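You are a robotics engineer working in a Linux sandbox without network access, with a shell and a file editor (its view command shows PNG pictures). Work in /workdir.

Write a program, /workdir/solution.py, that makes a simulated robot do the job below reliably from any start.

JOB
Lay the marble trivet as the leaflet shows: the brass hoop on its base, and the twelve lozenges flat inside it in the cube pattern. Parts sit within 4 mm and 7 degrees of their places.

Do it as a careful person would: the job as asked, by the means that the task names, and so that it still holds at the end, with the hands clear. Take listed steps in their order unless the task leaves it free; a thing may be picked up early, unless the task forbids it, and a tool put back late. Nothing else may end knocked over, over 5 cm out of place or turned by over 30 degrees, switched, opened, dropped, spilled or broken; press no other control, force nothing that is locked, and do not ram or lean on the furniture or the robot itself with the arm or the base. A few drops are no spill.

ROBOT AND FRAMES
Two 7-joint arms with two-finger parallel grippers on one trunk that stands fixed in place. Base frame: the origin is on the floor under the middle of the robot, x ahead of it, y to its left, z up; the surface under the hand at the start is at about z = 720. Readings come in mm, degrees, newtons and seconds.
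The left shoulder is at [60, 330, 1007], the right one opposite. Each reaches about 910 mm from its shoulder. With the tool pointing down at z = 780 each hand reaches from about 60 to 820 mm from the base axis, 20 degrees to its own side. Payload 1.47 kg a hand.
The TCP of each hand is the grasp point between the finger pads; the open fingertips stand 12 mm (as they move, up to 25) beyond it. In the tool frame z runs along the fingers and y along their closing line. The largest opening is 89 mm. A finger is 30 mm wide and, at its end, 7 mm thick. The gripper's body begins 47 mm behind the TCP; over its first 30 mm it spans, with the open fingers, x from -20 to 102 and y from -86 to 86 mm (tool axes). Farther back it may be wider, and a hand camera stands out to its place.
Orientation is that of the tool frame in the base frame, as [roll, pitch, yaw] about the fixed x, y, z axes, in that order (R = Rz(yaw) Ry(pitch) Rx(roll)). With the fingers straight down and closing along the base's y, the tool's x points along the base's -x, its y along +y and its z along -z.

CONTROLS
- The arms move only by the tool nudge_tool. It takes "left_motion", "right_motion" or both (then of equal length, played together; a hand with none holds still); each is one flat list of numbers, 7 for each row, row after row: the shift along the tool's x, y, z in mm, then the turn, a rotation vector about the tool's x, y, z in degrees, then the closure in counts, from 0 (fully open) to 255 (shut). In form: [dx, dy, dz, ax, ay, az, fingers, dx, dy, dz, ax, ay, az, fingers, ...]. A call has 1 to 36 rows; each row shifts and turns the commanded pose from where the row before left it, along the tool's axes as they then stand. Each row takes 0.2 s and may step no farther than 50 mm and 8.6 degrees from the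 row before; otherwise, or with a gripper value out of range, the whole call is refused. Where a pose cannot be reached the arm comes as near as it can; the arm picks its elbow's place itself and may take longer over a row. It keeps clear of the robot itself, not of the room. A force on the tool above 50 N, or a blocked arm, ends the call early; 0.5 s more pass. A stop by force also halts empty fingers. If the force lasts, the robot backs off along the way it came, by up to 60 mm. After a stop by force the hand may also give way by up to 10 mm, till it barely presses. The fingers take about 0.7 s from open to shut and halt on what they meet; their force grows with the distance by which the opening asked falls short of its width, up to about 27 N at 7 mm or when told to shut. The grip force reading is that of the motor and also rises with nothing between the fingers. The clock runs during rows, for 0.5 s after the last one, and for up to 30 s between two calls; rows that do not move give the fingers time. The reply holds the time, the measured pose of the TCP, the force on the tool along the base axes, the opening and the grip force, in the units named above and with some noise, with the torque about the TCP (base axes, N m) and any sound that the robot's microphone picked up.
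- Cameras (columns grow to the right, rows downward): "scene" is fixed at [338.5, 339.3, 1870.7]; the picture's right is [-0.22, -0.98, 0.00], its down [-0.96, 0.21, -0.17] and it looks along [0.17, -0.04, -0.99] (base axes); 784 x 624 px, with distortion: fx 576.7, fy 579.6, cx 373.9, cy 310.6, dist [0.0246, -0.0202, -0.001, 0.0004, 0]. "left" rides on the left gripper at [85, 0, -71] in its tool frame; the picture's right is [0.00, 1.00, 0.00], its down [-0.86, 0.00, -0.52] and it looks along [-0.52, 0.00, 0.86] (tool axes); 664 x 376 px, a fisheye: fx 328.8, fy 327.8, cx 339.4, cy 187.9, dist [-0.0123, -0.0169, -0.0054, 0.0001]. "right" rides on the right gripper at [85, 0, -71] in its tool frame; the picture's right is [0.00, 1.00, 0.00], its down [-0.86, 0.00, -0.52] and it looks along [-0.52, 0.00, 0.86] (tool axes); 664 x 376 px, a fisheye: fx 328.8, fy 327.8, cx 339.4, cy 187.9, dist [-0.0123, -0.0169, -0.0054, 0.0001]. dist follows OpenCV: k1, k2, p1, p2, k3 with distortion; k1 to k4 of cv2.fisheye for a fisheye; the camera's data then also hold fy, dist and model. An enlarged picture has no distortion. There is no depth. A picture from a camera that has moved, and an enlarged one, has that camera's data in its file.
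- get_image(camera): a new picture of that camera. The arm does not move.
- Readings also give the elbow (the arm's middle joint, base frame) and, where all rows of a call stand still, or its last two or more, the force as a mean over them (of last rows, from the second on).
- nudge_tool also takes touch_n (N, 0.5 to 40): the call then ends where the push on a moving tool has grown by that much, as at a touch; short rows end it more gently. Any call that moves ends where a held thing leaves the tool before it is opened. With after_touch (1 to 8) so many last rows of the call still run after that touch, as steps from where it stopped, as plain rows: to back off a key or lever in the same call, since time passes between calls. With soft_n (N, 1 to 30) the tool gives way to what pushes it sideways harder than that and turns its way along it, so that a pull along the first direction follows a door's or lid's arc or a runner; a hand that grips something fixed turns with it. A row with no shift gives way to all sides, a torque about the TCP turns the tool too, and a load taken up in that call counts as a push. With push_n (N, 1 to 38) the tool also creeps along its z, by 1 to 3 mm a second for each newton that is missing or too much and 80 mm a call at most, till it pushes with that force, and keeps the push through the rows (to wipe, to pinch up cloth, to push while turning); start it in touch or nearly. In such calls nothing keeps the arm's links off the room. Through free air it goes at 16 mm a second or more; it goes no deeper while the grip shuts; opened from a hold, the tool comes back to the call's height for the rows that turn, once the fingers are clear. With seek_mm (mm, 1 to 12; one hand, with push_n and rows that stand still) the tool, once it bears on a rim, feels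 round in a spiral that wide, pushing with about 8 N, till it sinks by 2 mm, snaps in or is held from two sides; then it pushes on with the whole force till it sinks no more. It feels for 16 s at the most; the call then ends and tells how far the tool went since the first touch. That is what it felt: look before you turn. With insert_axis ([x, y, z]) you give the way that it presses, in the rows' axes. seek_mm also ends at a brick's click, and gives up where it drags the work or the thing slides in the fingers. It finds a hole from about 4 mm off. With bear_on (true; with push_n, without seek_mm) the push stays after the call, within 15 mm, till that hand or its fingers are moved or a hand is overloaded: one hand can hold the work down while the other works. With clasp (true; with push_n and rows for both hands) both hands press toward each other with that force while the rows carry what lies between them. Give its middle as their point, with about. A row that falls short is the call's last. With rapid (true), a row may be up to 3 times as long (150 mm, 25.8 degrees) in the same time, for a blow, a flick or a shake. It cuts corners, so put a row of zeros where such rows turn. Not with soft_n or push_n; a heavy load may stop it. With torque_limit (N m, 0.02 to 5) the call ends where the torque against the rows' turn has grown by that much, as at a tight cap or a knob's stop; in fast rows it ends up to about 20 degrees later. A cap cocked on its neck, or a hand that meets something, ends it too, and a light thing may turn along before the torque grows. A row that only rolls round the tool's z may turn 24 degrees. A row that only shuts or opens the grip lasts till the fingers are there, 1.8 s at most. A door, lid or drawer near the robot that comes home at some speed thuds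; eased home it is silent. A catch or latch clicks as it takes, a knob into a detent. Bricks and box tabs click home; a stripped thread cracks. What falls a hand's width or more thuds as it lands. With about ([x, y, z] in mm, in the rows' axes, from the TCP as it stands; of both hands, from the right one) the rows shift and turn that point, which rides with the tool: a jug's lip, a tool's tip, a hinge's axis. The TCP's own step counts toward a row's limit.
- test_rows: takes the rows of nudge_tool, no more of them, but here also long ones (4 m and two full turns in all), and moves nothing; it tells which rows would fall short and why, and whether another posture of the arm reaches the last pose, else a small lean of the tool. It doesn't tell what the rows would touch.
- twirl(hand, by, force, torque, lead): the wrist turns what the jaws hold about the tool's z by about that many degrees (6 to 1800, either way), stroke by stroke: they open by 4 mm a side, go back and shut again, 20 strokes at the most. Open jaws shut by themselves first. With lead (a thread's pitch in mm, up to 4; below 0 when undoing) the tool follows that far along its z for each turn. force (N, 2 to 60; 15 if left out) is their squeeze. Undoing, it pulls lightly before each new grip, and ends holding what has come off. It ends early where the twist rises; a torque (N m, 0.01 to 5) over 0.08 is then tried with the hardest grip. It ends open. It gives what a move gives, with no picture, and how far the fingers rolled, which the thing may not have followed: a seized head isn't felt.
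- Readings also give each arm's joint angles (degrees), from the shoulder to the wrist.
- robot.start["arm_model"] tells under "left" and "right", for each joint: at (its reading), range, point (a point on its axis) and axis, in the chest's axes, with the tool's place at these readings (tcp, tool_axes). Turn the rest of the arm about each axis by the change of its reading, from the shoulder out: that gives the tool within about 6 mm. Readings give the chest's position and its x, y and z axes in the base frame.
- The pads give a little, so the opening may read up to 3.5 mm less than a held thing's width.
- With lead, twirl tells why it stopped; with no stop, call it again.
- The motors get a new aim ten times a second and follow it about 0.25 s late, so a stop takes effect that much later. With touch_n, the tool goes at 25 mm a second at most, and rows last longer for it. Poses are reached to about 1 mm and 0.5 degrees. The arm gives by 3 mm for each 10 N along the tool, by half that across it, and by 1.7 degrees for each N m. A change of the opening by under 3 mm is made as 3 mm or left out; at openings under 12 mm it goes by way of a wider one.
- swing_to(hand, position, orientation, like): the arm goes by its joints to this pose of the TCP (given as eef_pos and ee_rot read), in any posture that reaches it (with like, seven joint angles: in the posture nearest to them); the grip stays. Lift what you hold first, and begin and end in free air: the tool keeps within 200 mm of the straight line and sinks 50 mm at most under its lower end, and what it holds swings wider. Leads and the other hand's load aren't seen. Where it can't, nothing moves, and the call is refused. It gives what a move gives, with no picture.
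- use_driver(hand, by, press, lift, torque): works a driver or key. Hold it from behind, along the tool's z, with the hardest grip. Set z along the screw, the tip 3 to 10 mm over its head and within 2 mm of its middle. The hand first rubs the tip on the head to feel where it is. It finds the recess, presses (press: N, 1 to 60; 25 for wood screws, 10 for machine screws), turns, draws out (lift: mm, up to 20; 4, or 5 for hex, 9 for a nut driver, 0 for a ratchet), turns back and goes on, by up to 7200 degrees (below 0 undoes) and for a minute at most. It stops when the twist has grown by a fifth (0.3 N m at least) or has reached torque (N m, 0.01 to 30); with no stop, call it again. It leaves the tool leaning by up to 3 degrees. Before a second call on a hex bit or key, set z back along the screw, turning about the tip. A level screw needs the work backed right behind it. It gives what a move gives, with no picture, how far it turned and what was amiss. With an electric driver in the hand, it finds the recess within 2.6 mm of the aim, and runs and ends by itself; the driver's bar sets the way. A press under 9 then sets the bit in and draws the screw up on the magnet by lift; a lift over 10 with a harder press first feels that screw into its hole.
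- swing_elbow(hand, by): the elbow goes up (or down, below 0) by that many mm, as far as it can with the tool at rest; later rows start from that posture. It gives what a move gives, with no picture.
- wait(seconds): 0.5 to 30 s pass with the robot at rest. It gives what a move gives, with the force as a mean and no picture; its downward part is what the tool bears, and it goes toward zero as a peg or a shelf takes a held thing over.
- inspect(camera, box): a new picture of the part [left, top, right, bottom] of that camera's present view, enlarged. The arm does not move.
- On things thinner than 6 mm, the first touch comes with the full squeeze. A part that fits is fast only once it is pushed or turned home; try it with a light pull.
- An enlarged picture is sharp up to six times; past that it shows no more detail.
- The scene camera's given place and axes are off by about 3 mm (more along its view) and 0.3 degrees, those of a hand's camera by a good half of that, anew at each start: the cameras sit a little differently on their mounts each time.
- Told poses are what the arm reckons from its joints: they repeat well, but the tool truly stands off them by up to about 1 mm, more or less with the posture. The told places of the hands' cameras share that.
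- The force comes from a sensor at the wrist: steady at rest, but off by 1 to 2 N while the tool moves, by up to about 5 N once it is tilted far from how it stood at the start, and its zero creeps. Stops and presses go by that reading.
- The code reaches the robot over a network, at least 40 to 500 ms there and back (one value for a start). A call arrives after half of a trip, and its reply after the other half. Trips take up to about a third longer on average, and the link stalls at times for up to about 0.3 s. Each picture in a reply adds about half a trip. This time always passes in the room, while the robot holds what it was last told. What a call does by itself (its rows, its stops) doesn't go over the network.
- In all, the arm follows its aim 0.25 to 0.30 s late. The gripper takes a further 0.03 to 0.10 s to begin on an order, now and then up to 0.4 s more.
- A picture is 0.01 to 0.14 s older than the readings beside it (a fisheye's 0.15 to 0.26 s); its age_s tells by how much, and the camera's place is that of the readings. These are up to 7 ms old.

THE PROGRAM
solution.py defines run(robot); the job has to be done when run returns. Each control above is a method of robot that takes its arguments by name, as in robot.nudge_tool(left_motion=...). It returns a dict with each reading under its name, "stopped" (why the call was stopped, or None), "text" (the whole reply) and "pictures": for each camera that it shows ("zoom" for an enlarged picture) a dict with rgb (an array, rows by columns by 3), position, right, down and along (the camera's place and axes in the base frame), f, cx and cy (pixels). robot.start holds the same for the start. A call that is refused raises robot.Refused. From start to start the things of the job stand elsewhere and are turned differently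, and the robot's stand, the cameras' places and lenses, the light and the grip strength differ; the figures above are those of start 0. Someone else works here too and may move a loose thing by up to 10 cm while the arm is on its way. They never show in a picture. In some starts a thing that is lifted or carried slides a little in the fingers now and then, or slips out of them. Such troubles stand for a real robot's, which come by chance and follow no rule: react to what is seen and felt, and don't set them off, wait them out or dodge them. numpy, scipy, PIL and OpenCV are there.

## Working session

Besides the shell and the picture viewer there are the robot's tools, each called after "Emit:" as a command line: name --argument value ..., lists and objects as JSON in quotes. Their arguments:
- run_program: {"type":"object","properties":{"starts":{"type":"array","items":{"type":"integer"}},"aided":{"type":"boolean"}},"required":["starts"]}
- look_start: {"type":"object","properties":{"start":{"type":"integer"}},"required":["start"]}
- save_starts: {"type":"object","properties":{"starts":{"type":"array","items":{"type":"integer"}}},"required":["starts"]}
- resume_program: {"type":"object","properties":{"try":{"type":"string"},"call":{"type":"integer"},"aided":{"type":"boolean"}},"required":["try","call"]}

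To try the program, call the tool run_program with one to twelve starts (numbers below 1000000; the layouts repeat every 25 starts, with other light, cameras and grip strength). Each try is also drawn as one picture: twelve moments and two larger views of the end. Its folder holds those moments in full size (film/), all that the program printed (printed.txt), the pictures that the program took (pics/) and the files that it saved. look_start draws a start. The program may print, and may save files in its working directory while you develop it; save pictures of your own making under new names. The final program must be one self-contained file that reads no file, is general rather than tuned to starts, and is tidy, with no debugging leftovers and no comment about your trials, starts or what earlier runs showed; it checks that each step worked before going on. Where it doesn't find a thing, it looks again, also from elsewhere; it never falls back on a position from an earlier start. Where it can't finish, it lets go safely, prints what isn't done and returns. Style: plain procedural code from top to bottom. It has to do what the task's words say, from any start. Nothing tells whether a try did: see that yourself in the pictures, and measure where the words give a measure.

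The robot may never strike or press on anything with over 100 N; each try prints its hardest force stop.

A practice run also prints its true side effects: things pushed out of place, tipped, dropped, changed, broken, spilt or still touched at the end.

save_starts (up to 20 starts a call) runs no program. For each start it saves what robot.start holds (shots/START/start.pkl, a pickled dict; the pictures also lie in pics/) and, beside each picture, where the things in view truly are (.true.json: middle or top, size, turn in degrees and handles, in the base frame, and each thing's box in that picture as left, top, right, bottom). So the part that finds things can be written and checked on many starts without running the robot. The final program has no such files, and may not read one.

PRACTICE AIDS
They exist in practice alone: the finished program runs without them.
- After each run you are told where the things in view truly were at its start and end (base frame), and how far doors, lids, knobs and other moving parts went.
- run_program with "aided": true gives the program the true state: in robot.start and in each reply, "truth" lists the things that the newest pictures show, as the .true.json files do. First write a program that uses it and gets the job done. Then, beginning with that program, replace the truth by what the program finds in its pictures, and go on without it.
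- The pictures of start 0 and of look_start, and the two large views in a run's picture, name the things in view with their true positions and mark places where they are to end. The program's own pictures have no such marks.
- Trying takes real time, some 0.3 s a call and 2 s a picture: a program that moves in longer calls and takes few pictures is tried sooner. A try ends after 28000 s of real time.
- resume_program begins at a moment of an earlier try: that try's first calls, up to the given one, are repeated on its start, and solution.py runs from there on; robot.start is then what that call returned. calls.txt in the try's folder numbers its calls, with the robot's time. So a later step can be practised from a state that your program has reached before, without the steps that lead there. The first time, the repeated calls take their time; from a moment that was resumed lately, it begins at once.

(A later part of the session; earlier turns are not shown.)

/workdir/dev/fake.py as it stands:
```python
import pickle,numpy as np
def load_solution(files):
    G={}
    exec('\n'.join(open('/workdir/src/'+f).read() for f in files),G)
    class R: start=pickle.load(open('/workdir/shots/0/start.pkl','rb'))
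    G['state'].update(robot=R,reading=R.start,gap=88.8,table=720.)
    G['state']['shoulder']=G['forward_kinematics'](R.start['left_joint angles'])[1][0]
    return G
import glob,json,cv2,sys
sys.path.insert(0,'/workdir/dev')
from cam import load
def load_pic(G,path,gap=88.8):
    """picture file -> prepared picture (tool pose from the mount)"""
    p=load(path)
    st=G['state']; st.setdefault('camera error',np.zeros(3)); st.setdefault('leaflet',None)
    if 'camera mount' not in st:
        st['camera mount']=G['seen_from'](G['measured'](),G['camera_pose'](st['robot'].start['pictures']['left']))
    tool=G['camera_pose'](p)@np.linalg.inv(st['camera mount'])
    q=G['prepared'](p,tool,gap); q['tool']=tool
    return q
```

```bash
cd /workdir; cat src/e_job.py; cat dev/log.py; cat dev/show.py
```

```text
# ---------------------------------------------------------------- measuring and handling

def look_at(pose, radius):
    """An enlarged picture of what lies within the radius of a part."""
    return take_picture(outline(pose, hexagon(radius * 0.93), TILE_HIGH))


def view_of(pose, azimuth):
    """A tool pose from which the whole of the base or the hoop is seen."""
    return tool_pose(pose[:3, 3] - 15 * heading(azimuth) + [0, 0, 100], azimuth)


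def calibrate():
    """Find the camera's offset on the hand: see the base from opposite sides, then touch its top."""
    seen = []
    for azimuth in (90, -90):
        travel(view_of(state["base"], azimuth))
        pose, share = fit(look_at(state["base"], 105), BASE, state["base"], leeway(5, 2.5, lift=4))
        if share < 0.3:
            raise Setback("the base is not where it was seen")
        seen.append(pose)
    middle = (seen[0][:3, 3] + seen[1][:3, 3]) / 2
    set_fingers(2 * TILE_HALF)
    travel(tool_pose(middle + [0, 0, BASE_HIGH + finger_length(state["gap"]) + 9], -90))
    if not feel_down(18, 1.0):
        raise Setback("the base's top was not felt")
    middle[2] = state["table"] = measured()[2, 3] - finger_length(finger_gap()) - BASE_HIGH
    state["camera error"] = state["camera error"] + measured()[:3, :3].T @ (middle - seen[1][:3, 3])
    state["base"], state["calibrated"] = frame(*middle, yaw_of(seen[1])), True
    glide(raised(state["aim"], 10))


def awkwardness(pose, gap):
    """How ill a tool pose suits the wrist and the leaflet; infinite if it can't be had."""
    clearance, turn = leaflet_clearance(pose, gap), wrist_turn(pose)
    if (clearance < 0 or abs(turn - 30) > 135 or posture(pose) is None
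            or posture(at_height(pose, max(pose[2, 3], state["table"] + CRUISE))) is None):
        return np.inf
    return abs(turn - 30) + 10 * max(0, 25 - clearance)


def easiest(poses, gap):
    costs = [awkwardness(pose, gap) for pose in poses]
    return poses[int(np.argmin(costs))] if min(costs, default=np.inf) < np.inf else None


def check_hold(width):
    if not width - 2.5 < finger_gap() < width + 3:
        raise Setback("the part is not in the fingers")


def take(grasp, opening, width):
    """Go down from over the grasp with the fingers so far open, shut them on the part, and lift it."""
    state["gap"] = opening
    glide(raised(grasp, 9), 15)
    if glide(grasp, 2, touch=4):
        raise Setback("the fingers met something on the way down")
    settle(grasp, 0.7)
    set_fingers(max(0, width - 8))
    check_hold(width)
    state["grasped at"] = measured()
    glide(at_height(state["aim"], state["table"] + CRUISE), 10)
    check_hold(width)


def let_go(opening):
    set_fingers(opening)
    state["held"] = None
    glide(at_height(state["aim"], state["table"] + CRUISE), 10)


def corner_heights(pose, polygon):
    return outline(pose, polygon)[:, 2]


# ---------------------------------------------------------------- the hoop

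def take_hoop():
    """Grip the hoop by the middle of one wall."""
    if state["hoop"] is None:
        raise Setback("the hoop is not in sight")
    hoop, wall = state["hoop"], (HOOP_INNER + HOOP_OUTER) / 2
    z = HOOP_HIGH - HOOP_GRIP + finger_length(0)
    grasp = easiest([hoop @ frame(0, 0, 0, turn) @ tool_pose((0, side * wall, z), 0)
                     for turn in range(0, 360, 60) for side in (1, -1)], 30)
    if grasp is None:
        raise Setback("the hoop is out of reach")
    grip = seen_from(hoop, grasp)
    set_fingers(70)
    travel(at_height(grasp, state["table"] + CRUISE + 10))
    hoop, share = fit(look_at(hoop, 105), HOOP, hoop, leeway(5, 2.5, lift=0.5))
    if share < 0.45:
        raise Setback("the hoop is not where it was seen")
    state["held"] = {"shape": HOOP, "grip": np.linalg.inv(grip)}
    take(hoop @ grip, 24, HOOP_OUTER - HOOP_INNER)


def measure_held(picture, spread):
    """The held part's pose in the picture and the share of its edges met; spread in the tool's axes."""
    held, tool = state["held"], measured()
    return fit(picture, held["shape"], tool @ held["grip"], np.array(spread, float), yaw=yaw_of(tool))


def tool_for(pose):
    """The tool pose that puts the held part at this pose."""
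    return pose @ np.linalg.inv(state["held"]["grip"])


def lay_hoop():
    take_hoop()
    glide(raised(state["aim"], 10))
    base, hover = state["base"], BASE_HIGH + 25
    travel(easiest([tool_for(base @ frame(0, 0, hover, turn)) for turn in range(0, 360, 60)], 3), 170)
    for height in (BASE_HIGH + 10, BASE_HIGH + 2.5):
        picture = look_at(base, 110)
        hoop, share = measure_held(picture, [2, 1, 3, 3, 2, 1])
        if share < 0.45:
            raise Setback("the hoop does not sit in the fingers as it should")
        state["held"]["grip"] = seen_from(measured(), hoop)
        base, share = fit(picture, BASE, base, leeway(2, 1), placed(HOOP, hoop)["solids"])
        if share < 0.3:
            raise Setback("the base is not where it was seen")
        seat = nearest_yaw(raised(base, BASE_LEDGE), yaw_of(hoop), 60)
        settle(tool_for(at_height(seat, base[2, 3] + height)), 0.12 * (height - BASE_HIGH) + 0.25)
    feel_down(BASE_HIGH + 2.5 - BASE_LEDGE + 0.5)
    let_go(20)
    travel(view_of(base, 90))
    hoop, share = fit(look_at(seat, 100), HOOP, seat, leeway(1.5, 1, 1.5, 1.5),
                      placed(BASE, base)["solids"])
    if share < 0.45 or np.abs(corner_heights(hoop, hexagon(HOOP_OUTER)) - seat[2, 3]).max() > 1.5:
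        raise Setback("the hoop is not seated")
    reading_side = yaw_of(state["leaflet"]) - 90
    state["trivet"] = nearest_yaw(frame(*hoop[:2, 3], seat[2, 3], yaw_of(hoop)), reading_side, 60)


# ---------------------------------------------------------------- the lozenges

FLOOR = BASE_HIGH - BASE_LEDGE      # the base's top over the hoop's foot


def trivet_shape(leave_out=None):
    """The hoop with the lozenges laid so far, in the hoop's frame."""
    floor = {"edges": np.zeros((0, 2, 3)), "solids": [prism(hexagon(BASE_STEP), -BASE_LEDGE, FLOOR)]}
    return joined([HOOP, floor] + [placed(TILE_TOP, pose) for k, pose in enumerate(state["laid"])
                                   if k != leave_out])


def measure_trivet(picture, slide, others=()):
    pose, share = fit(picture, trivet_shape(), state["trivet"], leeway(slide, slide / 2), others)
    if share < 0.35:
        raise Setback("the trivet is not as it was left")
    return pose


def side_grasps(tile):
    """The four upright grasps on a pair of the lozenge's sides."""
    z = TILE_HIGH - TILE_GRIP + finger_length(2 * TILE_HALF)
    return [tile @ tool_pose((0, 0, z), turn) for turn in (30, -30, 150, -150)]


def far_grasp(tile):
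    """A grasp with the fingers tilted outward, and its width: on two sides, or else on the points."""
    for width, turns, inward in ((2 * TILE_HALF, (30, -30, 150, -150), 7), (4 * TILE_HALF, (90, -90), 0)):
        azimuths = [yaw_of(tile) + turn for turn in turns]
        azimuths = [azimuth for azimuth in azimuths if abs(wrap(azimuth - bearing(tile))) < 65]
        for tilt in range(10, 51, 5):
            poses = [tool_pose(tile[:3, 3] + [0, 0, 2] - inward * heading(azimuth), azimuth, tilt)
                     @ frame(15, 0, -finger_length(width)) for azimuth in azimuths]
            grasp = easiest(poses, width + 14)
            if grasp is not None and posture(moved(grasp, 4 * heading(bearing(grasp)))) is not None:
                return grasp, width
    raise Setback("a lozenge is out of reach")


def take_tile(part):
    """Pick a loose lozenge up. True if it is held upright, ready to be laid."""
    tile = part["pose"]
    grasp, width = easiest(side_grasps(tile), 48), 2 * TILE_HALF
    if grasp is None or distance_out(grasp) > 695:
        grasp, width = far_grasp(tile)
    grip = seen_from(grasp, tile)
    set_fingers(min(width + 36, FULL_GAP))
    travel(at_height(grasp, state["table"] + CRUISE))
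    state["loose"] = [other for other in state["loose"] if other is not part]
    tile, share = fit(look_at(tile, 50), TILE, tile, leeway(4, 5, lift=0.05))
    if share < 0.5:
        raise Setback("a lozenge is not where it was seen")
    state["held"] = {"shape": TILE, "grip": grip, "colour": part["colour"]}
    take(tool_for(tile), width + 14, width)
    grip[[0, 2], 3] = seen_from(state["grasped at"], tile)[[0, 2], 3]
    state["held"]["grip"] = grip
    return tilt_of(grasp) < 1


def free_spot(radius):
    """The nearest place within easy reach where a part of that radius has room round it."""
    taken = [(part["pose"], 34) for part in state["loose"]] + [(state["base"], 86)]
    if state["trivet"] is None and state["hoop"] is not None and state["held"]["shape"] is TILE:
        taken.append((state["hoop"], 84))
    spots = [frame(x, y, state["table"]) for x in range(380, 720, 15) for y in range(0, 640, 15)]

    def cost(spot):
        room = min([apart(spot, pose) - size for pose, size in taken]
                   + [-seen_from(state["leaflet"], spot)[0, 3] - 40, 710 - distance_out(spot)])
        return apart(spot, state["aim"]) + 30 * max(0, radius + 25 - room)

    return min(spots, key=cost)


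def set_down():
    """Put the held lozenge down on a free place nearby."""
    tile, spot = state["aim"] @ state["held"]["grip"], free_spot(34)
    place = frame(*spot[:3, 3], yaw_of(tile) - wrist_turn(state["aim"]))
    travel(tool_for(raised(place, 6)))
    feel_down(9, 1.0)
    state["loose"].append({"colour": state["held"]["colour"], "pose": place})
    let_go(min(finger_gap() + 14, FULL_GAP))


def best_place(cell):
    """The cell's pose, shifted and turned so that the joints to its neighbours come out even."""
    solids, rows, slack = trivet_shape()["solids"], [], []
    corners = outline(cell, rhombus(TILE_HALF), 5)
    for a, b, normal in zip(corners, np.roll(corners, -1, axis=0), side_normals(corners[:, :2])):
        for point in (0.75 * a + 0.25 * b, 0.25 * a + 0.75 * b):
            joint = min((solid[:, :3] @ point + solid[:, 3]).max() for solid in solids)
            rows.append([*normal, np.cross(point - cell[:3, 3], [*normal, 0])[2]])
            slack.append(joint - 0.7 if joint < 3 else 0)
    x, y, turn = np.linalg.lstsq(rows, slack, rcond=None)[0]
    return moved(cell, (x, y, 0), (0, 0, np.degrees(turn)))


def insert_tile(cell):
    """Carry the held lozenge over its cell and lower it in, as far as the fingers can follow."""
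    target = best_place(cell)
    hover = state["table"] + CRUISE
    travel(easiest([at_height(tool_for(state["trivet"] @ target @ frame(0, 0, 0, turn)), hover)
                    for turn in (0, 180)], 2 * TILE_HALF))
    check_hold(2 * TILE_HALF)
    for attempt in range(4):
        for radius, slide, height in ((85, 1.5, 4), (55, 0.5, 1.5)):
            picture = look_at(state["trivet"] @ target, radius)
            tile, share = measure_held(picture, [0.4, 0.3, 0.25, 0.1, 0.25, 0.25])
            measure_held(picture, [3, 0.3, 2, 0.1, 4, 0.25])
            state["held"]["grip"] = seen_from(measured(), tile)
            state["trivet"] = measure_trivet(picture, slide, placed(TILE, tile)["solids"])
            place = nearest_yaw(state["trivet"] @ target, yaw_of(tile), 180)
            settle(tool_for(raised(place, TILE_HIGH + height)), 0.3 * height)
        tips = measured()[2, 3] - finger_length(finger_gap())
        if not feel_down(tips - place[2, 3] - TILE_HIGH - 0.9):
            return
        if (measured() @ state["held"]["grip"])[2, 3] < place[2, 3] + TILE_HIGH - 2.5:
            glide(raised(state["aim"], 1.5))
            return
        glide(raised(state["aim"], 10))
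    raise Setback("a lozenge does not go into its place")


def check_tile(cell):
    """See that the lozenge just let go lies flat in its cell, and note where it and the others lie."""
    picture = look_at(state["trivet"] @ cell, 70)
    state["laid"].append(cell)
    trivet = state["trivet"] = measure_trivet(picture, 0.5)
    others = placed(trivet_shape(len(state["laid"]) - 1), trivet)["solids"]
    tile, share = fit(picture, TILE_TOP, trivet @ cell, leeway(1, 1.5, 2, 4), others)
    heights = corner_heights(seen_from(trivet, tile), rhombus(TILE_HALF)) - FLOOR
    if share < 0.35 or np.abs(heights).max() > 4:
        state["laid"].pop()
        raise Setback("a lozenge does not lie flat in its place")
    for k, pose in enumerate(state["laid"]):
        if apart(pose, cell) < 45:
            others = placed(trivet_shape(k), trivet)["solids"]
            tile, share = fit(picture, TILE_TOP, trivet @ pose, leeway(0.6, 0.8), others)
            if share > 0.5:
                state["laid"][k] = seen_from(trivet, tile)


def lay_tile():
    """Lay the leaflet's next lozenge."""
    colour, right, away, axis = CELLS[len(state["laid"])]
    parts = [part for part in state["loose"] if part["colour"] == colour]
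    if not parts:
        raise Setback(f"no {colour} lozenge is in sight")
    if not take_tile(min(parts, key=lambda part: apart(part["pose"], state["trivet"]))):
        set_down()
        return
    cell = frame(right, away, FLOOR, axis)
    insert_tile(cell)
    let_go(2 * TILE_HALF + 14)
    check_tile(cell)


def run(robot):
    state.update(robot=robot, reading=robot.start, gap=FULL_GAP, table=720.0, surveys=0, held=None,
                 leaflet=None, base=None, hoop=None, trivet=None, loose=[], laid=[], calibrated=False)
    state["shoulder"] = forward_kinematics(robot.start["left_joint angles"])[1][0]
    state["aim"] = measured()
    state["camera mount"] = seen_from(measured(), camera_pose(robot.start["pictures"]["left"]))
    state["camera error"] = np.zeros(3)
    get_ready()
    survey()
    calibrate()
    setbacks = 0
    while len(state["laid"]) < len(CELLS) and setbacks < 4:
        try:
            lay_hoop() if state["trivet"] is None else lay_tile()
        except Setback as setback:
            print(setback)
            setbacks += 1
            if state["held"] and abs(finger_gap() - 2 * TILE_HALF) < 3:
                set_down()
            let_go(FULL_GAP)
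            survey()
    travel(view_of(state["trivet"], 90))
    look_at(state["trivet"], 90)


# ---- development logging
import pickle as _pk, time as _tm, sys as _sys
_LOG = open("log.txt", "w")
np.set_printoptions(precision=2, suppress=True, linewidth=200)
_n = [0, 0]
def _say(*a):
    print(f"[{_n[0]} p{_n[1]} {state['reading']['time_s']:.0f}s]", *a, file=_LOG, flush=True)
def _p(T):
    r = Rotation.from_matrix(T[:3, :3] @ frame(0, 0, 0, -yaw_of(T))[:3, :3]).as_rotvec(degrees=True)
    return f"({T[0,3]:.2f} {T[1,3]:.2f} {T[2,3]:.2f} yaw {yaw_of(T):.2f} tilt {tilt_of(T):.2f})"
_call = call
def call(control, **a):
    _n[0] += 1
    _n[1] += control in ('inspect', 'get_image')
    r = _call(control, **a)
    if r.get("stopped"): _say("STOP", control, r["stopped"][:110], r["left_wrist_force"])
    if "sound" in r["text"].lower() or "heard" in r["text"].lower(): _say("SOUND", [l for l in r["text"].split("\n") if "sound" in l.lower() or "heard" in l.lower()])
    return r
_fit = fit
_fits = []
def fit(picture, shape, pose, *a, **k):
    out = _fit(picture, shape, pose, *a, **k)
    name = "TILE" if shape is TILE else "TOP" if shape is TILE_TOP else "HOOP" if shape is HOOP else "BASE" if shape is BASE else "TRIV"
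    A = frame(0, 0, 0, k.get("yaw", 0))[:3, :3].T
    _say("fit", _sys._getframe(1).f_code.co_name, name, _p(out[0]), "d", A @ (out[0][:3, 3] - pose[:3, 3]), A @ turn_between(pose, out[0]), f"share {out[1]:.2f}")
    _fits.append(dict(n=_n[0], pic=_n[1], who=_sys._getframe(1).f_code.co_name, name=name, shape=shape, pose=pose, a=a, k=k, out=out, cam=picture["pose"], fingers=picture["fingers"], tool=measured(), gap=finger_gap()))
    return out
_glide = glide
def glide(goal, *a, **k):
    out = _glide(goal, *a, **k)
    who = _sys._getframe(1).f_code.co_name
    if who in ("settle", "feel_down"):
        _say("  ", who, "aim", state["aim"][:3, 3], "off", measured()[:3, 3] - state["aim"][:3, 3], turn_between(state["aim"], measured()), "F", state["reading"]["left_wrist_force"])
    return out
_settle = settle
def settle(goal, *a, **k):
    n = _n[0]
    _settle(goal, *a, **k)
    _say("settled in", _n[0] - n, measured()[:3, 3] - goal[:3, 3], turn_between(goal, measured()))
def _wrap(name, after=None):
    f = globals()[name]
    def g(*a, **k):
        _say(">>", name, *[_p(x) if isinstance(x, np.ndarray) and x.shape == (4, 4) else x for x in a if not isinstance(x, dict)])
        try:
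            out = f(*a, **k)
        except Setback as e:
            _say("SETBACK in", name, e); raise
        if after: _say("<<", name, after())
        return out
    globals()[name] = g
_wrap("survey", lambda: (state["leaflet"] is not None and _p(state["leaflet"]), state["base"] is not None and _p(state["base"]), state["hoop"] is not None and _p(state["hoop"]), [(p["colour"][0], *p["pose"][:2, 3].astype(int).tolist()) for p in state["loose"]]))
_wrap("calibrate", lambda: (state["camera error"], state["table"]))
_wrap("take", lambda: (finger_gap(), _p(state["grasped at"])))
_wrap("check_tile", lambda: [np.array([*(p[:2, 3] - c[1:3]), wrap(yaw_of(p) - c[3], 180)]) for p, c in zip(state["laid"], CELLS)][-1:])
for _f in ("lay_hoop", "lay_tile", "set_down", "insert_tile", "let_go"): _wrap(_f)
_run = run
def run(robot):
    try:
        _run(robot)
    finally:
        _pk.dump(_fits, open("fits.pkl", "wb"))
        _say("laid", [np.array([*(p[:2, 3] - c[1:3]), wrap(yaw_of(p) - c[3], 180)]) for p, c in zip(state["laid"], CELLS)])
import sys;sys.path.insert(0,'/workdir/dev')
from fake import *
from mont import mont
FILES=['a_head.py','b_arm.py','c_see.py','d_map.py']
G=load_solution(FILES);globals().update(G)
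np.set_printoptions(precision=2,suppress=True,linewidth=200)
def fits(run):
    F=pickle.load(open(f'/workdir/runs/{run}/fits.pkl','rb'))
    return F
def picture_of(run,f):
    C=sorted(glob.glob(f'/workdir/runs/{run}/pics/*_zoom.png')+glob.glob(f'/workdir/runs/{run}/pics/*_left.png'),key=lambda c:int(c.split('/')[-1].split('_')[0]))
    c=C[f['pic']] if 'pic' in f else C[5+sorted({g['n'] for g in fits(run)}).index(f['n'])]
    p=load_pic(G,c);p['pose']=f['cam'];p['fingers']=f['fingers'];return p
def overlay(p,shape,pose,others=(),k=2,crop=True,draw=True):
    im=cv2.resize(p['rgb'][:,:,::-1],None,fx=k,fy=k,interpolation=cv2.INTER_CUBIC)
    s=placed(shape,pose);m=s['edges'].mean(1)
    allp=project(p,m)
    m=m[~hidden(p['pose'][:3,3],m,s['solids']+p['fingers']+list(others))]
    if draw:
      for q in project(p,m): cv2.circle(im,tuple(np.rint(((q+.5)*k-.5)*16).astype(int).tolist()),20,(0,0,255),-1,cv2.LINE_AA,4)
    if crop:
        lo=np.maximum((allp.min(0)-40)*k,0).astype(int);hi=((allp.max(0)+40)*k).astype(int);im=im[lo[1]:hi[1],lo[0]:hi[0]]
    return im
```

```bash
cd /workdir; cat dev/fake.py dev/truth.py dev/mock.py dev/t5.py dev/mont.py; ls start0/pics runs/015_start3 | head -50; nproc
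```

```text
import pickle,numpy as np
def load_solution(files):
    G={}
    exec('\n'.join(open('/workdir/src/'+f).read() for f in files),G)
    class R: start=pickle.load(open('/workdir/shots/0/start.pkl','rb'))
    G['state'].update(robot=R,reading=R.start,gap=88.8,table=720.)
    G['state']['shoulder']=G['forward_kinematics'](R.start['left_joint angles'])[1][0]
    return G
import glob,json,cv2,sys
sys.path.insert(0,'/workdir/dev')
from cam import load
def load_pic(G,path,gap=88.8):
    """picture file -> prepared picture (tool pose from the mount)"""
    p=load(path)
    st=G['state']; st.setdefault('camera error',np.zeros(3)); st.setdefault('leaflet',None)
    if 'camera mount' not in st:
        st['camera mount']=G['seen_from'](G['measured'](),G['camera_pose'](st['robot'].start['pictures']['left']))
    tool=G['camera_pose'](p)@np.linalg.inv(st['camera mount'])
    q=G['prepared'](p,tool,gap); q['tool']=tool
    return q
import json,numpy as np
def layout(s):
    P={}
    for c in ('scene','left','right'):
        d=json.load(open(f'/workdir/shots/{s%25}/pics/000_{c}.true.json'))['things']
        for t in d: P[(t['name'],tuple(t['centre']))]=t
    return list(P.values())
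"""Kinematic mock: checks the logic and the reach, not the vision."""
import sys,pickle,numpy as np,time
sys.path.insert(0,'/workdir/dev')
from truth import layout
from scipy.spatial.transform import Rotation as Rot
def simulate(s,seed=0,jitter=0,verbose=False,slip=0):
    G={};exec('\n'.join(open('/workdir/src/'+f).read() for f in ['a_head.py','b_arm.py','c_see.py','d_map.py','e_job.py']),G)
    rng=np.random.default_rng(seed+s);frame=G['frame'];st=G['state']
    L=layout(s);cols=list(rng.permutation(['white','green','black']*4))
    W=dict(tiles=[],held=None,gap=88.8,calls=0,pics=0,minclear=99,tilts=[],time=0,maxelbow=-999)
    for t in L:
        T=frame(*t['centre'][:2],720,t['yaw']+(rng.uniform(0,180) if jitter and 'base' not in t['name'] else 0))
        if 'loz' in t['name']: W['tiles'].append(dict(pose=T,colour=cols.pop(),kind='t'))
        elif 'hoop' in t['name']: W['hoop']=dict(pose=T,kind='h')
        elif 'base' in t['name']: W['base']=dict(pose=T,kind='b')
    b=W['base']['pose'];leaf=frame(800 if s==24 else b[0,3]+190,b[1,3]-25,720,0)
    class Robot:
        class Refused(Exception): pass
        start=pickle.load(open(f'/workdir/shots/{s}/start.pkl','rb'))
        def reply(self,stopped=None):
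            W['calls']+=1;T=W['tool']
            if W['held']: W['held'][0]['pose']=T@W['held'][1]
            if st.get('leaflet') is not None: W['minclear']=min(W['minclear'],G['leaflet_clearance'](T,W['gap']))
            return {'stopped':stopped,'text':'','time_s':W['time'],'left_eef_pos':list(T[:3,3]+rng.normal(size=3)*.05),'left_ee_rot':list(Rot.from_matrix(T[:3,:3]).as_euler('xyz',degrees=True)),'left_finger_gap':W['gap'],'left_wrist_force':[0,0,0],'left_wrist_torque':[0,0,0],'left_grip_force':0}
        def low(self,T):
            g=W['gap'];l=G['finger_length'](g)
            tips=G['apply'](T,[[x,y,l] for x in(-15,15) for y in(-g/2-7,g/2+7)])
            onb=lambda p:np.hypot(*(p[:2]-b[:2,3]))<66
            m=min(p[2]-(732 if onb(p) else 720) for p in tips)
            if W['held']:
                P=T@W['held'][1];o=W['held'][0]
                m=min(m,P[2,3]-((732 if o['kind']=='t' else 727) if onb(P[:3,3]) else 720))
            return m
        def nudge_tool(self,left_motion=None,right_motion=None,touch_n=None,**k):
            if left_motion is None: return self.reply()
            rows=np.array(left_motion,float).reshape(-1,7);assert 1<=len(rows)<=36
            W['time']+=.2*len(rows)+.8
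            for r in rows:
                assert np.linalg.norm(r[:3])<=50 and np.linalg.norm(r[3:6])<=8.6 and 0<=r[6]<=255,r
                D=np.eye(4);D[:3,:3]=Rot.from_rotvec(r[3:6],degrees=True).as_matrix();D[:3,3]=r[:3]
                T=W['tool']@D;m=self.low(T)
                if m<-.05 and T[2,3]<W['tool'][2,3]-.01:
                    if touch_n:
                        W['tool']=G['raised'](T,-m);return self.reply('changed by as much as was asked')
                    if m<-1: print('  RAM',s,m)
                W['tool']=T;g=88.8*(1-r[6]/255)
                if W['held'] and g>W['gap']+1:
                    o=W['held'][0];P=T@W['held'][1];onb=G['apart'](P,b)<70
                    o['pose']=frame(*P[:2,3],(732 if o['kind']=='t' else 727) if onb else 720,G['yaw_of'](P));W['held']=None
                if not W['held']:
                    for o in W['tiles']+[W['hoop']]:
                        R=G['seen_from'](T,o['pose'])
                        if o['kind']=='t':
                            ys=G['outline'](R,G['rhombus'](16.96))[:,1];w=np.ptp(ys);ok=np.hypot(*(o['pose'][:2,3]-G['apply'](T,[0,0,20])[:2]))<22 and T[2,3]-o['pose'][2,3]<36
                        else: w=3;ok=abs(abs(R[1,3])-71)<4 and abs(R[0,3])<20 and R[2,3]<36
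                        if ok and g<w<W['gap']+.1: W['held']=(o,R);W['gap']=w;W['tilts'].append((round(G['tilt_of'](T)),round(w)))
                    if not W['held']: W['gap']=g
            if W['calls']>2 and G['posture'](W['tool']) is None: print('  glide out of reach',s,W['tool'][:3,3].round(),round(G['wrist_turn'](W['tool'])))
            return self.reply()
        def swing_to(self,hand,position,orientation,like):
            T=frame(*position);T[:3,:3]=Rot.from_euler('xyz',orientation,degrees=True).as_matrix();W['tool']=T;W['time']+=1.5
            P=G['forward_kinematics'](like)[1];W['maxelbow']=max(W['maxelbow'],P[3][1])
            if W['held'] and rng.random()<slip:
                o=W['held'][0];P=T@W['held'][1]
                if G['apart'](P,b)>170: o['pose']=frame(*P[:2,3],720,G['yaw_of'](P));W['held']=None;W['gap']=st['gap'];return self.reply('slipped')
            return self.reply()
        def wait(self,seconds): W['time']+=seconds+.3;return self.reply()
    R=Robot();T=frame(*R.start['left_eef_pos']);T[:3,:3]=Rot.from_euler('xyz',R.start['left_ee_rot'],degrees=True).as_matrix();W['tool']=T
    def take_picture(points=None): G['call']('wait',seconds=.5);W['pics']+=1;return {}
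    def fit(picture,shape,pose,spread,others=(),yaw=0):
        assert np.asarray(spread).dtype==float and len(spread)==6
        if shape is G['BASE']: c,per=[W['base']],60
        elif shape is G['TILE'] or shape is G['TILE_TOP']: c,per=W['tiles'],180
        else: c,per=[W['hoop']],60
        o=min(c,key=lambda o:np.linalg.norm(o['pose'][:3,3]-pose[:3,3]))
        if np.linalg.norm(o['pose'][:3,3]-pose[:3,3])>15: return pose,.1
        return G['nearest_yaw'](o['pose'],G['yaw_of'](pose),per),.8
    def find_outlines(tones,figure,window,angles,sign,hole=None):
        z=np.zeros(3);n=lambda P:frame(*(P[:2,3]+rng.normal(size=2)*2),st['table'],G['yaw_of'](P)+rng.normal()*2)
        if sign==1: return [(2.,n(W['hoop']['pose']),z,z)]
        if len(figure)==6: return [(2.5,n(b),z,z)]
        if figure[:,1].max()>100: return [(3.,leaf,z,z)]
        return [(3.,n(t['pose']),np.array({'white':[.5,-.1,0],'green':[0,-.3,.12],'black':[-.3,-.1,0]}[t['colour']]),z) for t in W['tiles'] if not(W['held'] and W['held'][0] is t)]
    G.update(take_picture=take_picture,fit=fit,find_outlines=find_outlines,table_map=lambda *a:None)
    if 'seen_colour' in G: G['seen_colour']=lambda picture,pose,*a:min(W['tiles'],key=lambda o:G['apart'](o['pose'],pose))['colour']
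    if 'find_stray' in G: G['find_stray']=lambda *a:None
    G['run'](R)
    n=sum(G['apart'](t['pose'],b)<70 for t in W['tiles'])
    print(s,'laid',n,'calls',W['calls'],'pics',W['pics'],'time',round(W['time']),'leafclear',round(W['minclear']),'elbow',round(W['maxelbow']),[t for t in W['tilts'] if t[0]>0],flush=True)
if __name__=='__main__':
    for s in eval(sys.argv[1]): simulate(s,**(eval(sys.argv[2]) if len(sys.argv)>2 else {}))
exec(open('dev/show.py').read())
for run in sys.argv[1:]:
  out={}
  for f in fits(run):
    who=f['who']
    if who in('take_tile','take_hoop','lay_hoop','measure_trivet') or (who=='check_tile' and f['a'][0][2]<.1):
        p=picture_of(run,f);oth=f['a'][1] if len(f['a'])>1 else ()
        sh={'TILE':TILE,'HOOP':HOOP,'BASE':BASE,'TOP':TILE_TOP}.get(f['name'],f['shape'])
        nom={'take_tile':720.25,'take_hoop':720.25,'measure_trivet':727.25,'check_tile':732.25}.get(who,720.25 if f['name']=='BASE' else 727.25)
        T0=f['out'][0];T0=frame(*T0[:2,3],nom+.5,yaw_of(T0))
        T,s=fit(p,sh,T0,leeway(1,1,1.5),oth)
        out.setdefault(who+' '+f['name'],[]).append(f"{T[2,3]-nom:.2f}/{s:.2f}")
  print(run)
  for k,v in out.items(): print('  ',k,*v)
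import sys,cv2,numpy as np
def mont(files,out,cols=3,scale=1.0):
    ims=[cv2.imread(f) if isinstance(f,str) else f for f in files]
    ims=[cv2.resize(i,None,fx=scale,fy=scale,interpolation=cv2.INTER_AREA if scale<1 else cv2.INTER_CUBIC) for i in ims]
    H=max(i.shape[0] for i in ims);W=max(i.shape[1] for i in ims)
    rows=(len(ims)+cols-1)//cols
    M=np.zeros((rows*H,cols*W,3),np.uint8)
    for k,i in enumerate(ims):
        M[k//cols*H:k//cols*H+i.shape[0],k%cols*W:k%cols*W+i.shape[1]]=i
    cv2.imwrite(out,M)
if __name__=='__main__':
    mont(sys.argv[4:],sys.argv[1],int(sys.argv[2]),float(sys.argv[3]))
runs/015_start3:
calls.txt
film
film.png
fits.pkl
log.txt
pics
printed.txt
solution.py

start0/pics:
000_left.json
000_left.png
000_right.json
000_right.png
000_scene.json
000_scene.png
2
```

View /workdir/start0/pics/000_scene.png

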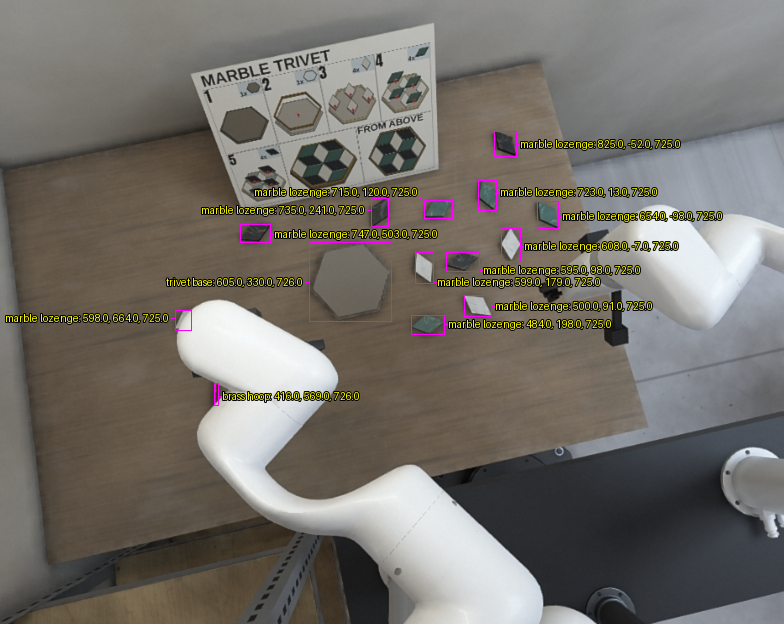

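```bash
cd /workdir; grep -v "   settle\|   feel" runs/015_start17/log.txt | cut -c1-200 | head -90
```

```text
[3 p0 10s] >> survey
[19 p4 26s] << survey ('(800.00 278.00 720.00 yaw 0.00 tilt 0.00)', '(604.00 334.00 720.00 yaw 28.00 tilt 0.00)', '(530.00 562.00 720.00 yaw 16.00 tilt 0.00)', [('g', 642, 190), ('g', 600, -26), ('g',
[19 p4 26s] >> calibrate
[24 p5 35s] fit calibrate BASE (604.48 333.47 722.46 yaw 29.96 tilt 0.00) d [ 0.48 -0.53  2.46] [-0.    0.    1.96] share 0.64
[28 p6 42s] fit calibrate BASE (604.02 327.68 722.10 yaw 29.98 tilt 0.00) d [ 0.02 -6.32  2.1 ] [0.   0.   1.98] share 0.67
[32 p6 50s] STOP nudge_tool stopped in row 15 (left hand): the force on the tool changed by as much as was asked; the commanded pose now l [0.1, -0.2, 0.5]
[33 p6 51s] STOP nudge_tool stopped in row 3 (left hand): the force on the tool changed by as much as was asked; the commanded pose now li [-0.2, 0.0, 0.5]
[34 p6 52s] << calibrate (array([-2.89, -0.23,  1.81]), np.float64(720.2912307007159))
[34 p6 52s] >> lay_hoop
[41 p7 62s] fit take_hoop HOOP (530.19 560.40 721.18 yaw 16.95 tilt 0.00) d [ 0.19 -1.6   1.18] [0.   0.   0.95] share 0.88
[41 p7 62s] >> take (460.89 576.46 751.82 yaw 76.95 tilt 0.00) 24 3.0
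[43 p7 65s] settled in 0 [-0.19  0.14 -0.62] [-0.1   0.02 -0.15]
[45 p7 68s] << take (3.3, '(460.70 576.70 751.30 yaw 76.80 tilt 0.10)')
[50 p8 73s] fit measure_held HOOP (601.77 332.65 754.50 yaw -30.47 tilt 7.35) d [-1.58  1.57 -3.07] [ 5.54  4.94 -0.47] share 0.46
[50 p8 73s] fit lay_hoop BASE (604.15 330.09 720.29 yaw 29.97 tilt 0.00) d [-0.1  -0.48  0.  ] [-0. -0. -0.] share 0.77
[51 p8 76s] settled in 1 [-0.13 -0.68 -0.42] [ 0.09  0.18 -0.28]
[53 p9 77s] fit measure_held HOOP (605.30 328.92 739.21 yaw -30.00 tilt 4.98) d [ 1.21 -0.42 -2.28] [-1.03 -5.    0.52] share 0.85
[53 p9 77s] fit lay_hoop BASE (604.59 330.22 720.30 yaw 29.80 tilt 0.00) d [0.44 0.13 0.  ] [-0.   -0.   -0.17] share 0.74
[58 p9 81s] settled in 5 [ 0.03 -0.06 -0.13] [-0.01  0.35 -0.26]
[59 p9 83s] STOP nudge_tool stopped in row 7 (left hand): the force on the tool changed by as much as was asked; the commanded pose now li [0.1, -0.1, -1.5]
[60 p9 85s] STOP nudge_tool stopped in row 4 (left hand): the force on the tool changed by as much as was asked; the commanded pose now li [0.0, 0.2, -1.3]
[60 p9 85s] >> let_go 20
[66 p10 92s] fit lay_hoop HOOP (604.52 330.51 728.13 yaw -30.16 tilt 0.17) d [-0.07  0.29  0.83] [0.16 0.08 0.04] share 0.90
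[66 p10 92s] >> lay_tile
[72 p11 99s] fit take_tile TILE (737.82 165.92 720.07 yaw -3.42 tilt 0.00) d [-2.18 -2.08  0.07] [-0.    0.   -3.42] share 0.58
[72 p11 99s] >> take (741.00 167.51 748.59 yaw 26.58 tilt 10.00) 47.92 33.92
[74 p11 102s] settled in 0 [0.4  0.29 0.01] [-0.13  0.04  0.21]
[76 p11 105s] << take (34.1, '(741.40 167.80 748.80 yaw 26.80 tilt 9.90)')
[76 p11 105s] >> set_down
[81 p11 112s] STOP nudge_tool stopped in row 9 (left hand): the force on the tool changed by as much as was asked; the commanded pose now li [0.3, -0.1, 0.6]
[82 p11 114s] STOP nudge_tool stopped in row 3 (left hand): the force on the tool changed by as much as was asked; the commanded pose now li [-0.3, 0.0, 1.1]
[82 p11 114s] >> let_go 48.1
[84 p11 116s] >> lay_tile
[93 p12 128s] fit take_tile TILE (694.06 549.52 720.05 yaw 99.19 tilt 0.00) d [ 0.06 -2.48  0.05] [-0.    0.   -0.81] share 0.62
[93 p12 128s] >> take (694.06 549.52 750.04 yaw 69.19 tilt 0.00) 47.92 33.92
[95 p12 131s] settled in 0 [-0.46 -0.32 -0.24] [-0.03 -0.1   0.21]
[97 p12 134s] << take (34.1, '(693.60 549.20 750.00 yaw 69.40 tilt 0.20)')
[97 p12 134s] >> insert_tile (-60.00 0.00 5.00 yaw 90.00 tilt 0.00)
[102 p13 140s] fit measure_held TILE (604.08 390.73 754.79 yaw -0.15 tilt 0.53) d [-0.27 -0.16  0.24] [ 0.01  0.58 -0.25] share 0.76
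[102 p13 140s] fit measure_held TILE (603.87 390.88 754.54 yaw 0.02 tilt 0.93) d [-0.53 -0.14 -0.01] [-0.    1.01 -0.09] share 0.77
[102 p13 140s] fit measure_trivet TRIV (604.44 330.79 727.29 yaw -90.09 tilt 0.00) d [-0.09  0.28 -0.  ] [ 0.   -0.    0.07] share 0.77
[103 p13 141s] settled in 1 [ 0.21  0.02 -0.4 ] [-0.31  0.04 -0.07]
[105 p14 142s] fit measure_held TILE (604.67 390.95 746.06 yaw 0.03 tilt 0.36) d [-0.05  0.2   0.06] [0.02 0.36 0.18] share 0.79
[105 p14 142s] fit measure_held TILE (604.60 391.00 745.97 yaw 0.08 tilt 0.48) d [-0.14  0.2  -0.03] [0.01 0.51 0.24] share 0.79
[105 p14 142s] fit measure_trivet TRIV (604.39 330.71 727.29 yaw -89.88 tilt 0.00) d [-0.05 -0.08 -0.  ] [-0.  -0.   0.2] share 0.88
[114 p14 150s] settled in 9 [ 0.28 -0.21  0.17] [ 0.12 -0.25 -0.08]
[115 p14 152s] >> let_go 47.92
[117 p14 155s] >> check_tile (-60.00 0.00 5.00 yaw 90.00 tilt 0.00)
[119 p15 156s] fit measure_trivet TRIV (604.26 330.70 727.30 yaw -90.36 tilt 0.00) d [-0.13 -0.01  0.  ] [ 0.    0.   -0.47] share 0.46
[119 p15 156s] fit check_tile TOP (604.68 389.52 733.04 yaw 1.81 tilt 0.35) d [ 0.04 -1.17  0.75] [0.29 0.2  2.16] share 0.66
[119 p15 156s] fit check_tile TOP (604.26 389.74 732.30 yaw 1.58 tilt 0.00) d [-0.38 -0.96  0.  ] [0.   0.   1.94] share 0.54
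[119 p15 156s] << check_tile [array([ 0.96, -0.37,  1.94])]
[119 p15 156s] >> lay_tile
[126 p16 164s] fit take_tile TILE (665.52 89.94 720.33 yaw -42.88 tilt 0.00) d [ 0.52 -0.06  0.04] [-0.    0.    0.56] share 0.56
[126 p16 164s] >> take (665.52 89.94 750.32 yaw -12.88 tilt 0.00) 47.92 33.92
[128 p16 167s] settled in 0 [-0.42 -0.24 -0.52] [-0.04 -0.2  -0.02]
[130 p16 170s] << take (34.1, '(665.10 89.70 750.10 yaw -12.90 tilt 0.20)')
[130 p16 170s] >> insert_tile (60.00 0.00 5.00 yaw 90.00 tilt 0.00)
[132 p16 172s] STOP swing_to stopped (left hand): the held thing left the tool; the commanded pose is now the measured one [0.0, -0.1, 0.5]
[132 p16 172s] SETBACK in insert_tile stopped (left hand): the held thing left the tool; the commanded pose is now the measured one
[132 p16 172s] SETBACK in lay_tile stopped (left hand): the held thing left the tool; the commanded pose is now the measured one
[132 p16 172s] >> let_go 88.8
[134 p16 175s] >> survey
[151 p20 194s] << survey ('(798.00 280.00 720.29 yaw 0.00 tilt 0.00)', '(604.25 330.57 720.29 yaw 29.98 tilt 0.00)', '(606.00 330.00 720.29 yaw 32.00 tilt 0.00)', [('g', 382, 290), ('g', 598, -28), ('
[151 p20 194s] >> lay_tile
[159 p21 206s] fit take_tile TILE (447.60 72.16 720.38 yaw 77.11 tilt 0.00) d [-0.4   0.16  0.09] [-0.    0.   -2.89] share 0.61
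[159 p21 206s] >> take (447.60 72.16 750.37 yaw 47.11 tilt 0.00) 47.92 33.92
[163 p21 212s] settled in 2 [-0.3  -0.46 -0.07] [ 0.07  0.21 -0.31]
[165 p21 215s] << take (33.7, '(447.40 71.70 750.50 yaw 46.80 tilt 0.22)')
[165 p21 215s] >> insert_tile (60.00 0.00 5.00 yaw 90.00 tilt 0.00)
[169 p22 220s] fit measure_held TILE (603.86 270.30 754.70 yaw -0.24 tilt 0.39) d [ 0.26 -0.23  0.02] [0.01 0.39 0.06] share 0.73
[169 p22 220s] fit measure_held TILE (603.72 270.39 754.54 yaw -0.12 tilt 0.68) d [ 0.1  -0.22 -0.14] [0.   0.68 0.18] share 0.73
[169 p22 220s] fit measure_trivet TRIV (604.43 330.94 727.30 yaw -90.27 tilt 0.01) d [0.16 0.24 0.01] [0.01 0.   0.09] share 0.77
[170 p22 221s] settled in 1 [ 0.29  0.26 -0.18] [-0.05 -0.1   0.13]
[172 p23 222s] fit measure_held TILE (604.50 271.28 746.00 yaw -0.05 tilt 0.21) d [-0.11  0.36 -0.21] [-0.03  0.3   0.19] share 0.78
[172 p23 222s] fit measure_held TILE (604.35 271.39 745.80 yaw 0.07 tilt 0.46) d [-0.3   0.38 -0.41] [-0.06  0.56  0.31] share 0.79
[172 p23 222s] fit measure_trivet TRIV (604.10 330.80 727.30 yaw -90.14 tilt 0.01) d [-0.32 -0.15 -0.  ] [ 0.   -0.    0.13] share 0.93
[173 p23 223s] settled in 1 [ 0.2  -0.19 -0.19] [0.16 0.12 0.09]
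[174 p23 226s] >> let_go 47.92
[176 p23 228s] >> check_tile (60.00 0.00 5.00 yaw 90.00 tilt 0.00)
[178 p24 229s] fit measure_trivet TRIV (604.24 330.63 727.30 yaw -89.91 tilt 0.01) d [ 0.14 -0.16  0.  ] [-0.    0.    0.23] share 0.64
[178 p24 229s] fit check_tile TOP (605.30 269.79 733.51 yaw -0.17 tilt 2.40) d [ 0.96 -0.85  1.21] [ 2.03  1.27 -0.28] share 0.68
[178 p24 229s] fit check_tile TOP (604.25 270.22 732.30 yaw -0.25 tilt 0.01) d [-0.09 -0.41  0.  ] [ 0.    0.   -0.34] share 0.53
[178 p24 229s] << check_tile [array([ 0.41, -0.09, -0.34])]
[178 p24 229s] >> lay_tile
[184 p25 236s] fit take_tile TILE (344.27 -8.42 720.41 yaw 35.60 tilt 0.00) d [ 0.27 -0.42  0.12] [-0.   0.  -4.4] share 0.59
[184 p25 236s] >> take (344.28 -8.42 750.40 yaw 5.60 tilt 0.00) 47.92 33.92
[190 p25 242s] settled in 4 [ 0.32  0.22 -0.1 ] [-0.31  0.07 -0.4 ]
[192 p25 246s] << take (34.1, '(344.60 -8.30 750.30 yaw 5.20 tilt 0.36)')
[192 p25 246s] >> insert_tile (0.00 34.64 5.00 yaw 90.00 tilt 0.00)
```

```bash
cd /workdir; cat dev/exp.py; grep -v "   settle\|   feel" runs/016_start4/log.txt | cut -c1-170 | grep -i "fit\|calib" | head -40
```

```text
def run(robot):
    global TILE_GRIP
    state.update(robot=robot, reading=robot.start, gap=FULL_GAP, table=720.0, surveys=0, held=None,
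                 leaflet=None, base=None, hoop=None, trivet=None, loose=[], laid=[], calibrated=False)
    state["shoulder"] = forward_kinematics(robot.start["left_joint angles"])[1][0]
    state["aim"] = measured()
    state["camera mount"] = seen_from(measured(), camera_pose(robot.start["pictures"]["left"]))
    state["camera error"] = np.zeros(3)
    get_ready(); survey(); calibrate()
    state["camera error"][2] += 0.8
    part = min([p for p in state["loose"] if p["colour"] == COL], key=lambda p: apart(p["pose"], frame(520, 150, 0)))
    tile = part["pose"]
    def see(tile, s):
        set_fingers(70)
        travel(at_height(easiest(side_grasps(tile), 48), 784))
        t, share = fit(look_at(tile, 50), TILE, frame(*tile[:2, 3], state["table"], yaw_of(tile)), leeway(s, s, lift=0.1))
        return t
    tile = see(tile, 4)
    for rep in range(4):
        for depth, drop, mode in [(4.3, 5, "fast"), (4.3, 5, "staged"), (3.0, 3.7, "fast"), (3.0, 3.7, "staged"), (3.0, 1.5, "fast")]:
            TILE_GRIP = depth
            grasp = easiest(side_grasps(tile), 48)
            try:
                take(grasp, 48, 2 * TILE_HALF)
            except Setback as e:
                print("fail", depth, e); let_go(48); tile = see(tile, 4); continue
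            g = seen_from(grasp, tile); g[[0, 2], 3] = seen_from(state["grasped at"], tile)[[0, 2], 3]
            glide(raised(grasp, drop), 10)
            want = measured() @ g; tool = measured()
            if mode == "staged":
                for gap in (31.5, 34.8, 38):
                    set_fingers(gap)
            let_go(48)
            tile = see(want, 2)
            d = frame(0, 0, 0, -yaw_of(tool))[:3, :3] @ (tile[:3, 3] - want[:3, 3])
            print(depth, drop, mode, d[:2].round(2), round(wrap(yaw_of(tile) - yaw_of(want), 180), 2))
    for tilt, press, way in [(0, 1.0, 30), (0, 2.0, -30), (45, 1.5, 60)]:
        az = bearing(tile)
        set_fingers(0)
        pose = tool_pose(tile[:3, 3] + [0, 0, TILE_HIGH + 6], az, tilt) @ frame(15 * (tilt > 0), 0, -25)
        travel(pose)
        print("touch", feel_down(9, 1), measured()[2, 3] - pose[2, 3])
        glide(raised(state["aim"], -press), 1); f0 = state["reading"]["left_wrist_force"]
        glide(moved(state["aim"], -way * heading(az)), 5); f1 = state["reading"]["left_wrist_force"]
        glide(at_height(state["aim"], 784), 10)
        want = moved(tile, -way * heading(az))
        tile = see(want, 6)
        print("drag", tilt, press, way, f0, f1, (tile[:2, 3] - want[:2, 3]).round(1), round(yaw_of(tile) - yaw_of(want), 1))
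COL = "black"
[19 p4 30s] >> calibrate
[24 p5 40s] fit calibrate BASE (605.82 327.88 720.60 yaw 29.95 tilt 0.01) d [ 1.82 -2.12  0.6 ] [-0.01  0.    1.95] share 0.65
[28 p6 49s] fit calibrate BASE (604.06 331.79 720.90 yaw 29.96 tilt 0.00) d [0.06 1.79 0.9 ] [ 0.   -0.    1.96] share 0.67
[34 p6 59s] << calibrate (array([ 1.96, -0.88,  0.65]), np.float64(720.252506710591))
[40 p7 68s] fit see TILE (586.22 184.51 720.03 yaw 146.49 tilt 0.00) d [ 2.22  0.51 -0.23] [-0.   -0.   -3.51] share 0.70
[51 p8 86s] fit see TILE (586.48 184.61 720.01 yaw 145.04 tilt 0.00) d [-0.32 -0.63 -0.25] [-0.   -0.   -1.26] share 0.69
[65 p9 108s] fit see TILE (585.87 184.67 720.03 yaw 144.37 tilt 0.00) d [-0.53  0.19 -0.23] [-0.   -0.   -0.83] share 0.69
[82 p10 131s] fit see TILE (586.54 184.02 720.01 yaw 144.83 tilt 0.00) d [ 0.2  -0.48 -0.24] [-0.   -0.    0.33] share 0.70
[96 p11 153s] fit see TILE (585.76 183.19 719.96 yaw 144.59 tilt 0.00) d [-0.48 -0.96 -0.3 ] [-0.   -0.   -0.41] share 0.68
[107 p12 170s] fit see TILE (585.83 183.04 720.08 yaw 144.52 tilt 0.00) d [ 0.14 -0.69 -0.17] [-0.    0.    0.02] share 0.70
[118 p13 187s] fit see TILE (585.64 182.66 719.97 yaw 143.52 tilt 0.00) d [ 0.06 -0.32 -0.28] [-0.   -0.   -0.98] share 0.68
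[132 p14 209s] fit see TILE (585.68 182.13 719.98 yaw 144.98 tilt 0.00) d [ 0.27 -1.24 -0.27] [-0.   -0.    1.68] share 0.69
[143 p15 226s] fit see TILE (586.98 182.74 719.92 yaw 144.89 tilt 0.00) d [ 0.9   0.15 -0.34] [-0.   -0.    0.19] share 0.67
[161 p16 252s] fit see TILE (586.60 182.71 719.97 yaw 144.07 tilt 0.00) d [-0.06 -0.46 -0.28] [-0.   -0.   -1.03] share 0.68
[172 p17 269s] fit see TILE (586.48 182.83 720.07 yaw 143.96 tilt 0.00) d [ 0.17  0.14 -0.18] [-0.   -0.    0.06] share 0.69
[183 p18 285s] fit see TILE (586.24 182.70 719.97 yaw 143.92 tilt 0.00) d [ 0.02  0.03 -0.28] [-0.   -0.   -0.08] share 0.68
[197 p19 307s] fit see TILE (586.95 182.85 720.02 yaw 143.27 tilt 0.00) d [ 0.32  0.1  -0.23] [-0.   -0.   -0.73] share 0.69
[211 p20 326s] fit see TILE (585.99 179.71 719.96 yaw 144.24 tilt 0.00) d [-0.97 -3.14 -0.29] [-0.   -0.    0.96] share 0.68
[225 p21 348s] fit see TILE (586.26 179.19 720.08 yaw 143.76 tilt 0.00) d [-0.19 -0.24 -0.17] [-0.   -0.   -0.44] share 0.70
[236 p22 365s] fit see TILE (585.94 178.52 720.02 yaw 143.90 tilt 0.00) d [-0.02 -0.35 -0.23] [-0.  -0.   0.2] share 0.69
[247 p23 382s] fit see TILE (586.06 178.21 720.09 yaw 143.61 tilt 0.00) d [-0.15 -0.81 -0.16] [-0.    0.   -0.09] share 0.68
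[261 p24 404s] fit see TILE (585.09 178.23 720.05 yaw 143.67 tilt 0.00) d [ 0.11 -0.04 -0.2 ] [-0.   -0.   -0.03] share 0.69
[282 p25 431s] fit see TILE (585.46 178.01 720.03 yaw 143.72 tilt 0.00) d [-0.15 -0.47 -0.23] [-0.   -0.    0.02] share 0.69
[296 p26 454s] fit see TILE (585.77 177.94 720.04 yaw 142.99 tilt 0.00) d [ 0.22  0.1  -0.22] [-0.   -0.   -0.71] share 0.68
[307 p27 471s] fit see TILE (585.64 177.76 720.04 yaw 143.22 tilt 0.00) d [-0.49 -0.35 -0.21] [-0.   -0.   -0.08] share 0.68
[319 p28 491s] fit see TILE (567.67 183.70 720.10 yaw 143.09 tilt 0.00) d [10.85 -2.41 -0.15] [-0.    0.   -0.13] share 0.70
[331 p29 511s] fit see TILE (589.58 177.61 719.95 yaw 142.80 tilt 0.00) d [-6.92  2.22 -0.3 ] [-0.   -0.   -0.29] share 0.67
[347 p30 540s] fit see TILE (536.10 192.80 720.02 yaw 143.00 tilt 0.00) d [ 4.18 -1.41 -0.23] [-0.  -0.   0.2] share 0.71
```

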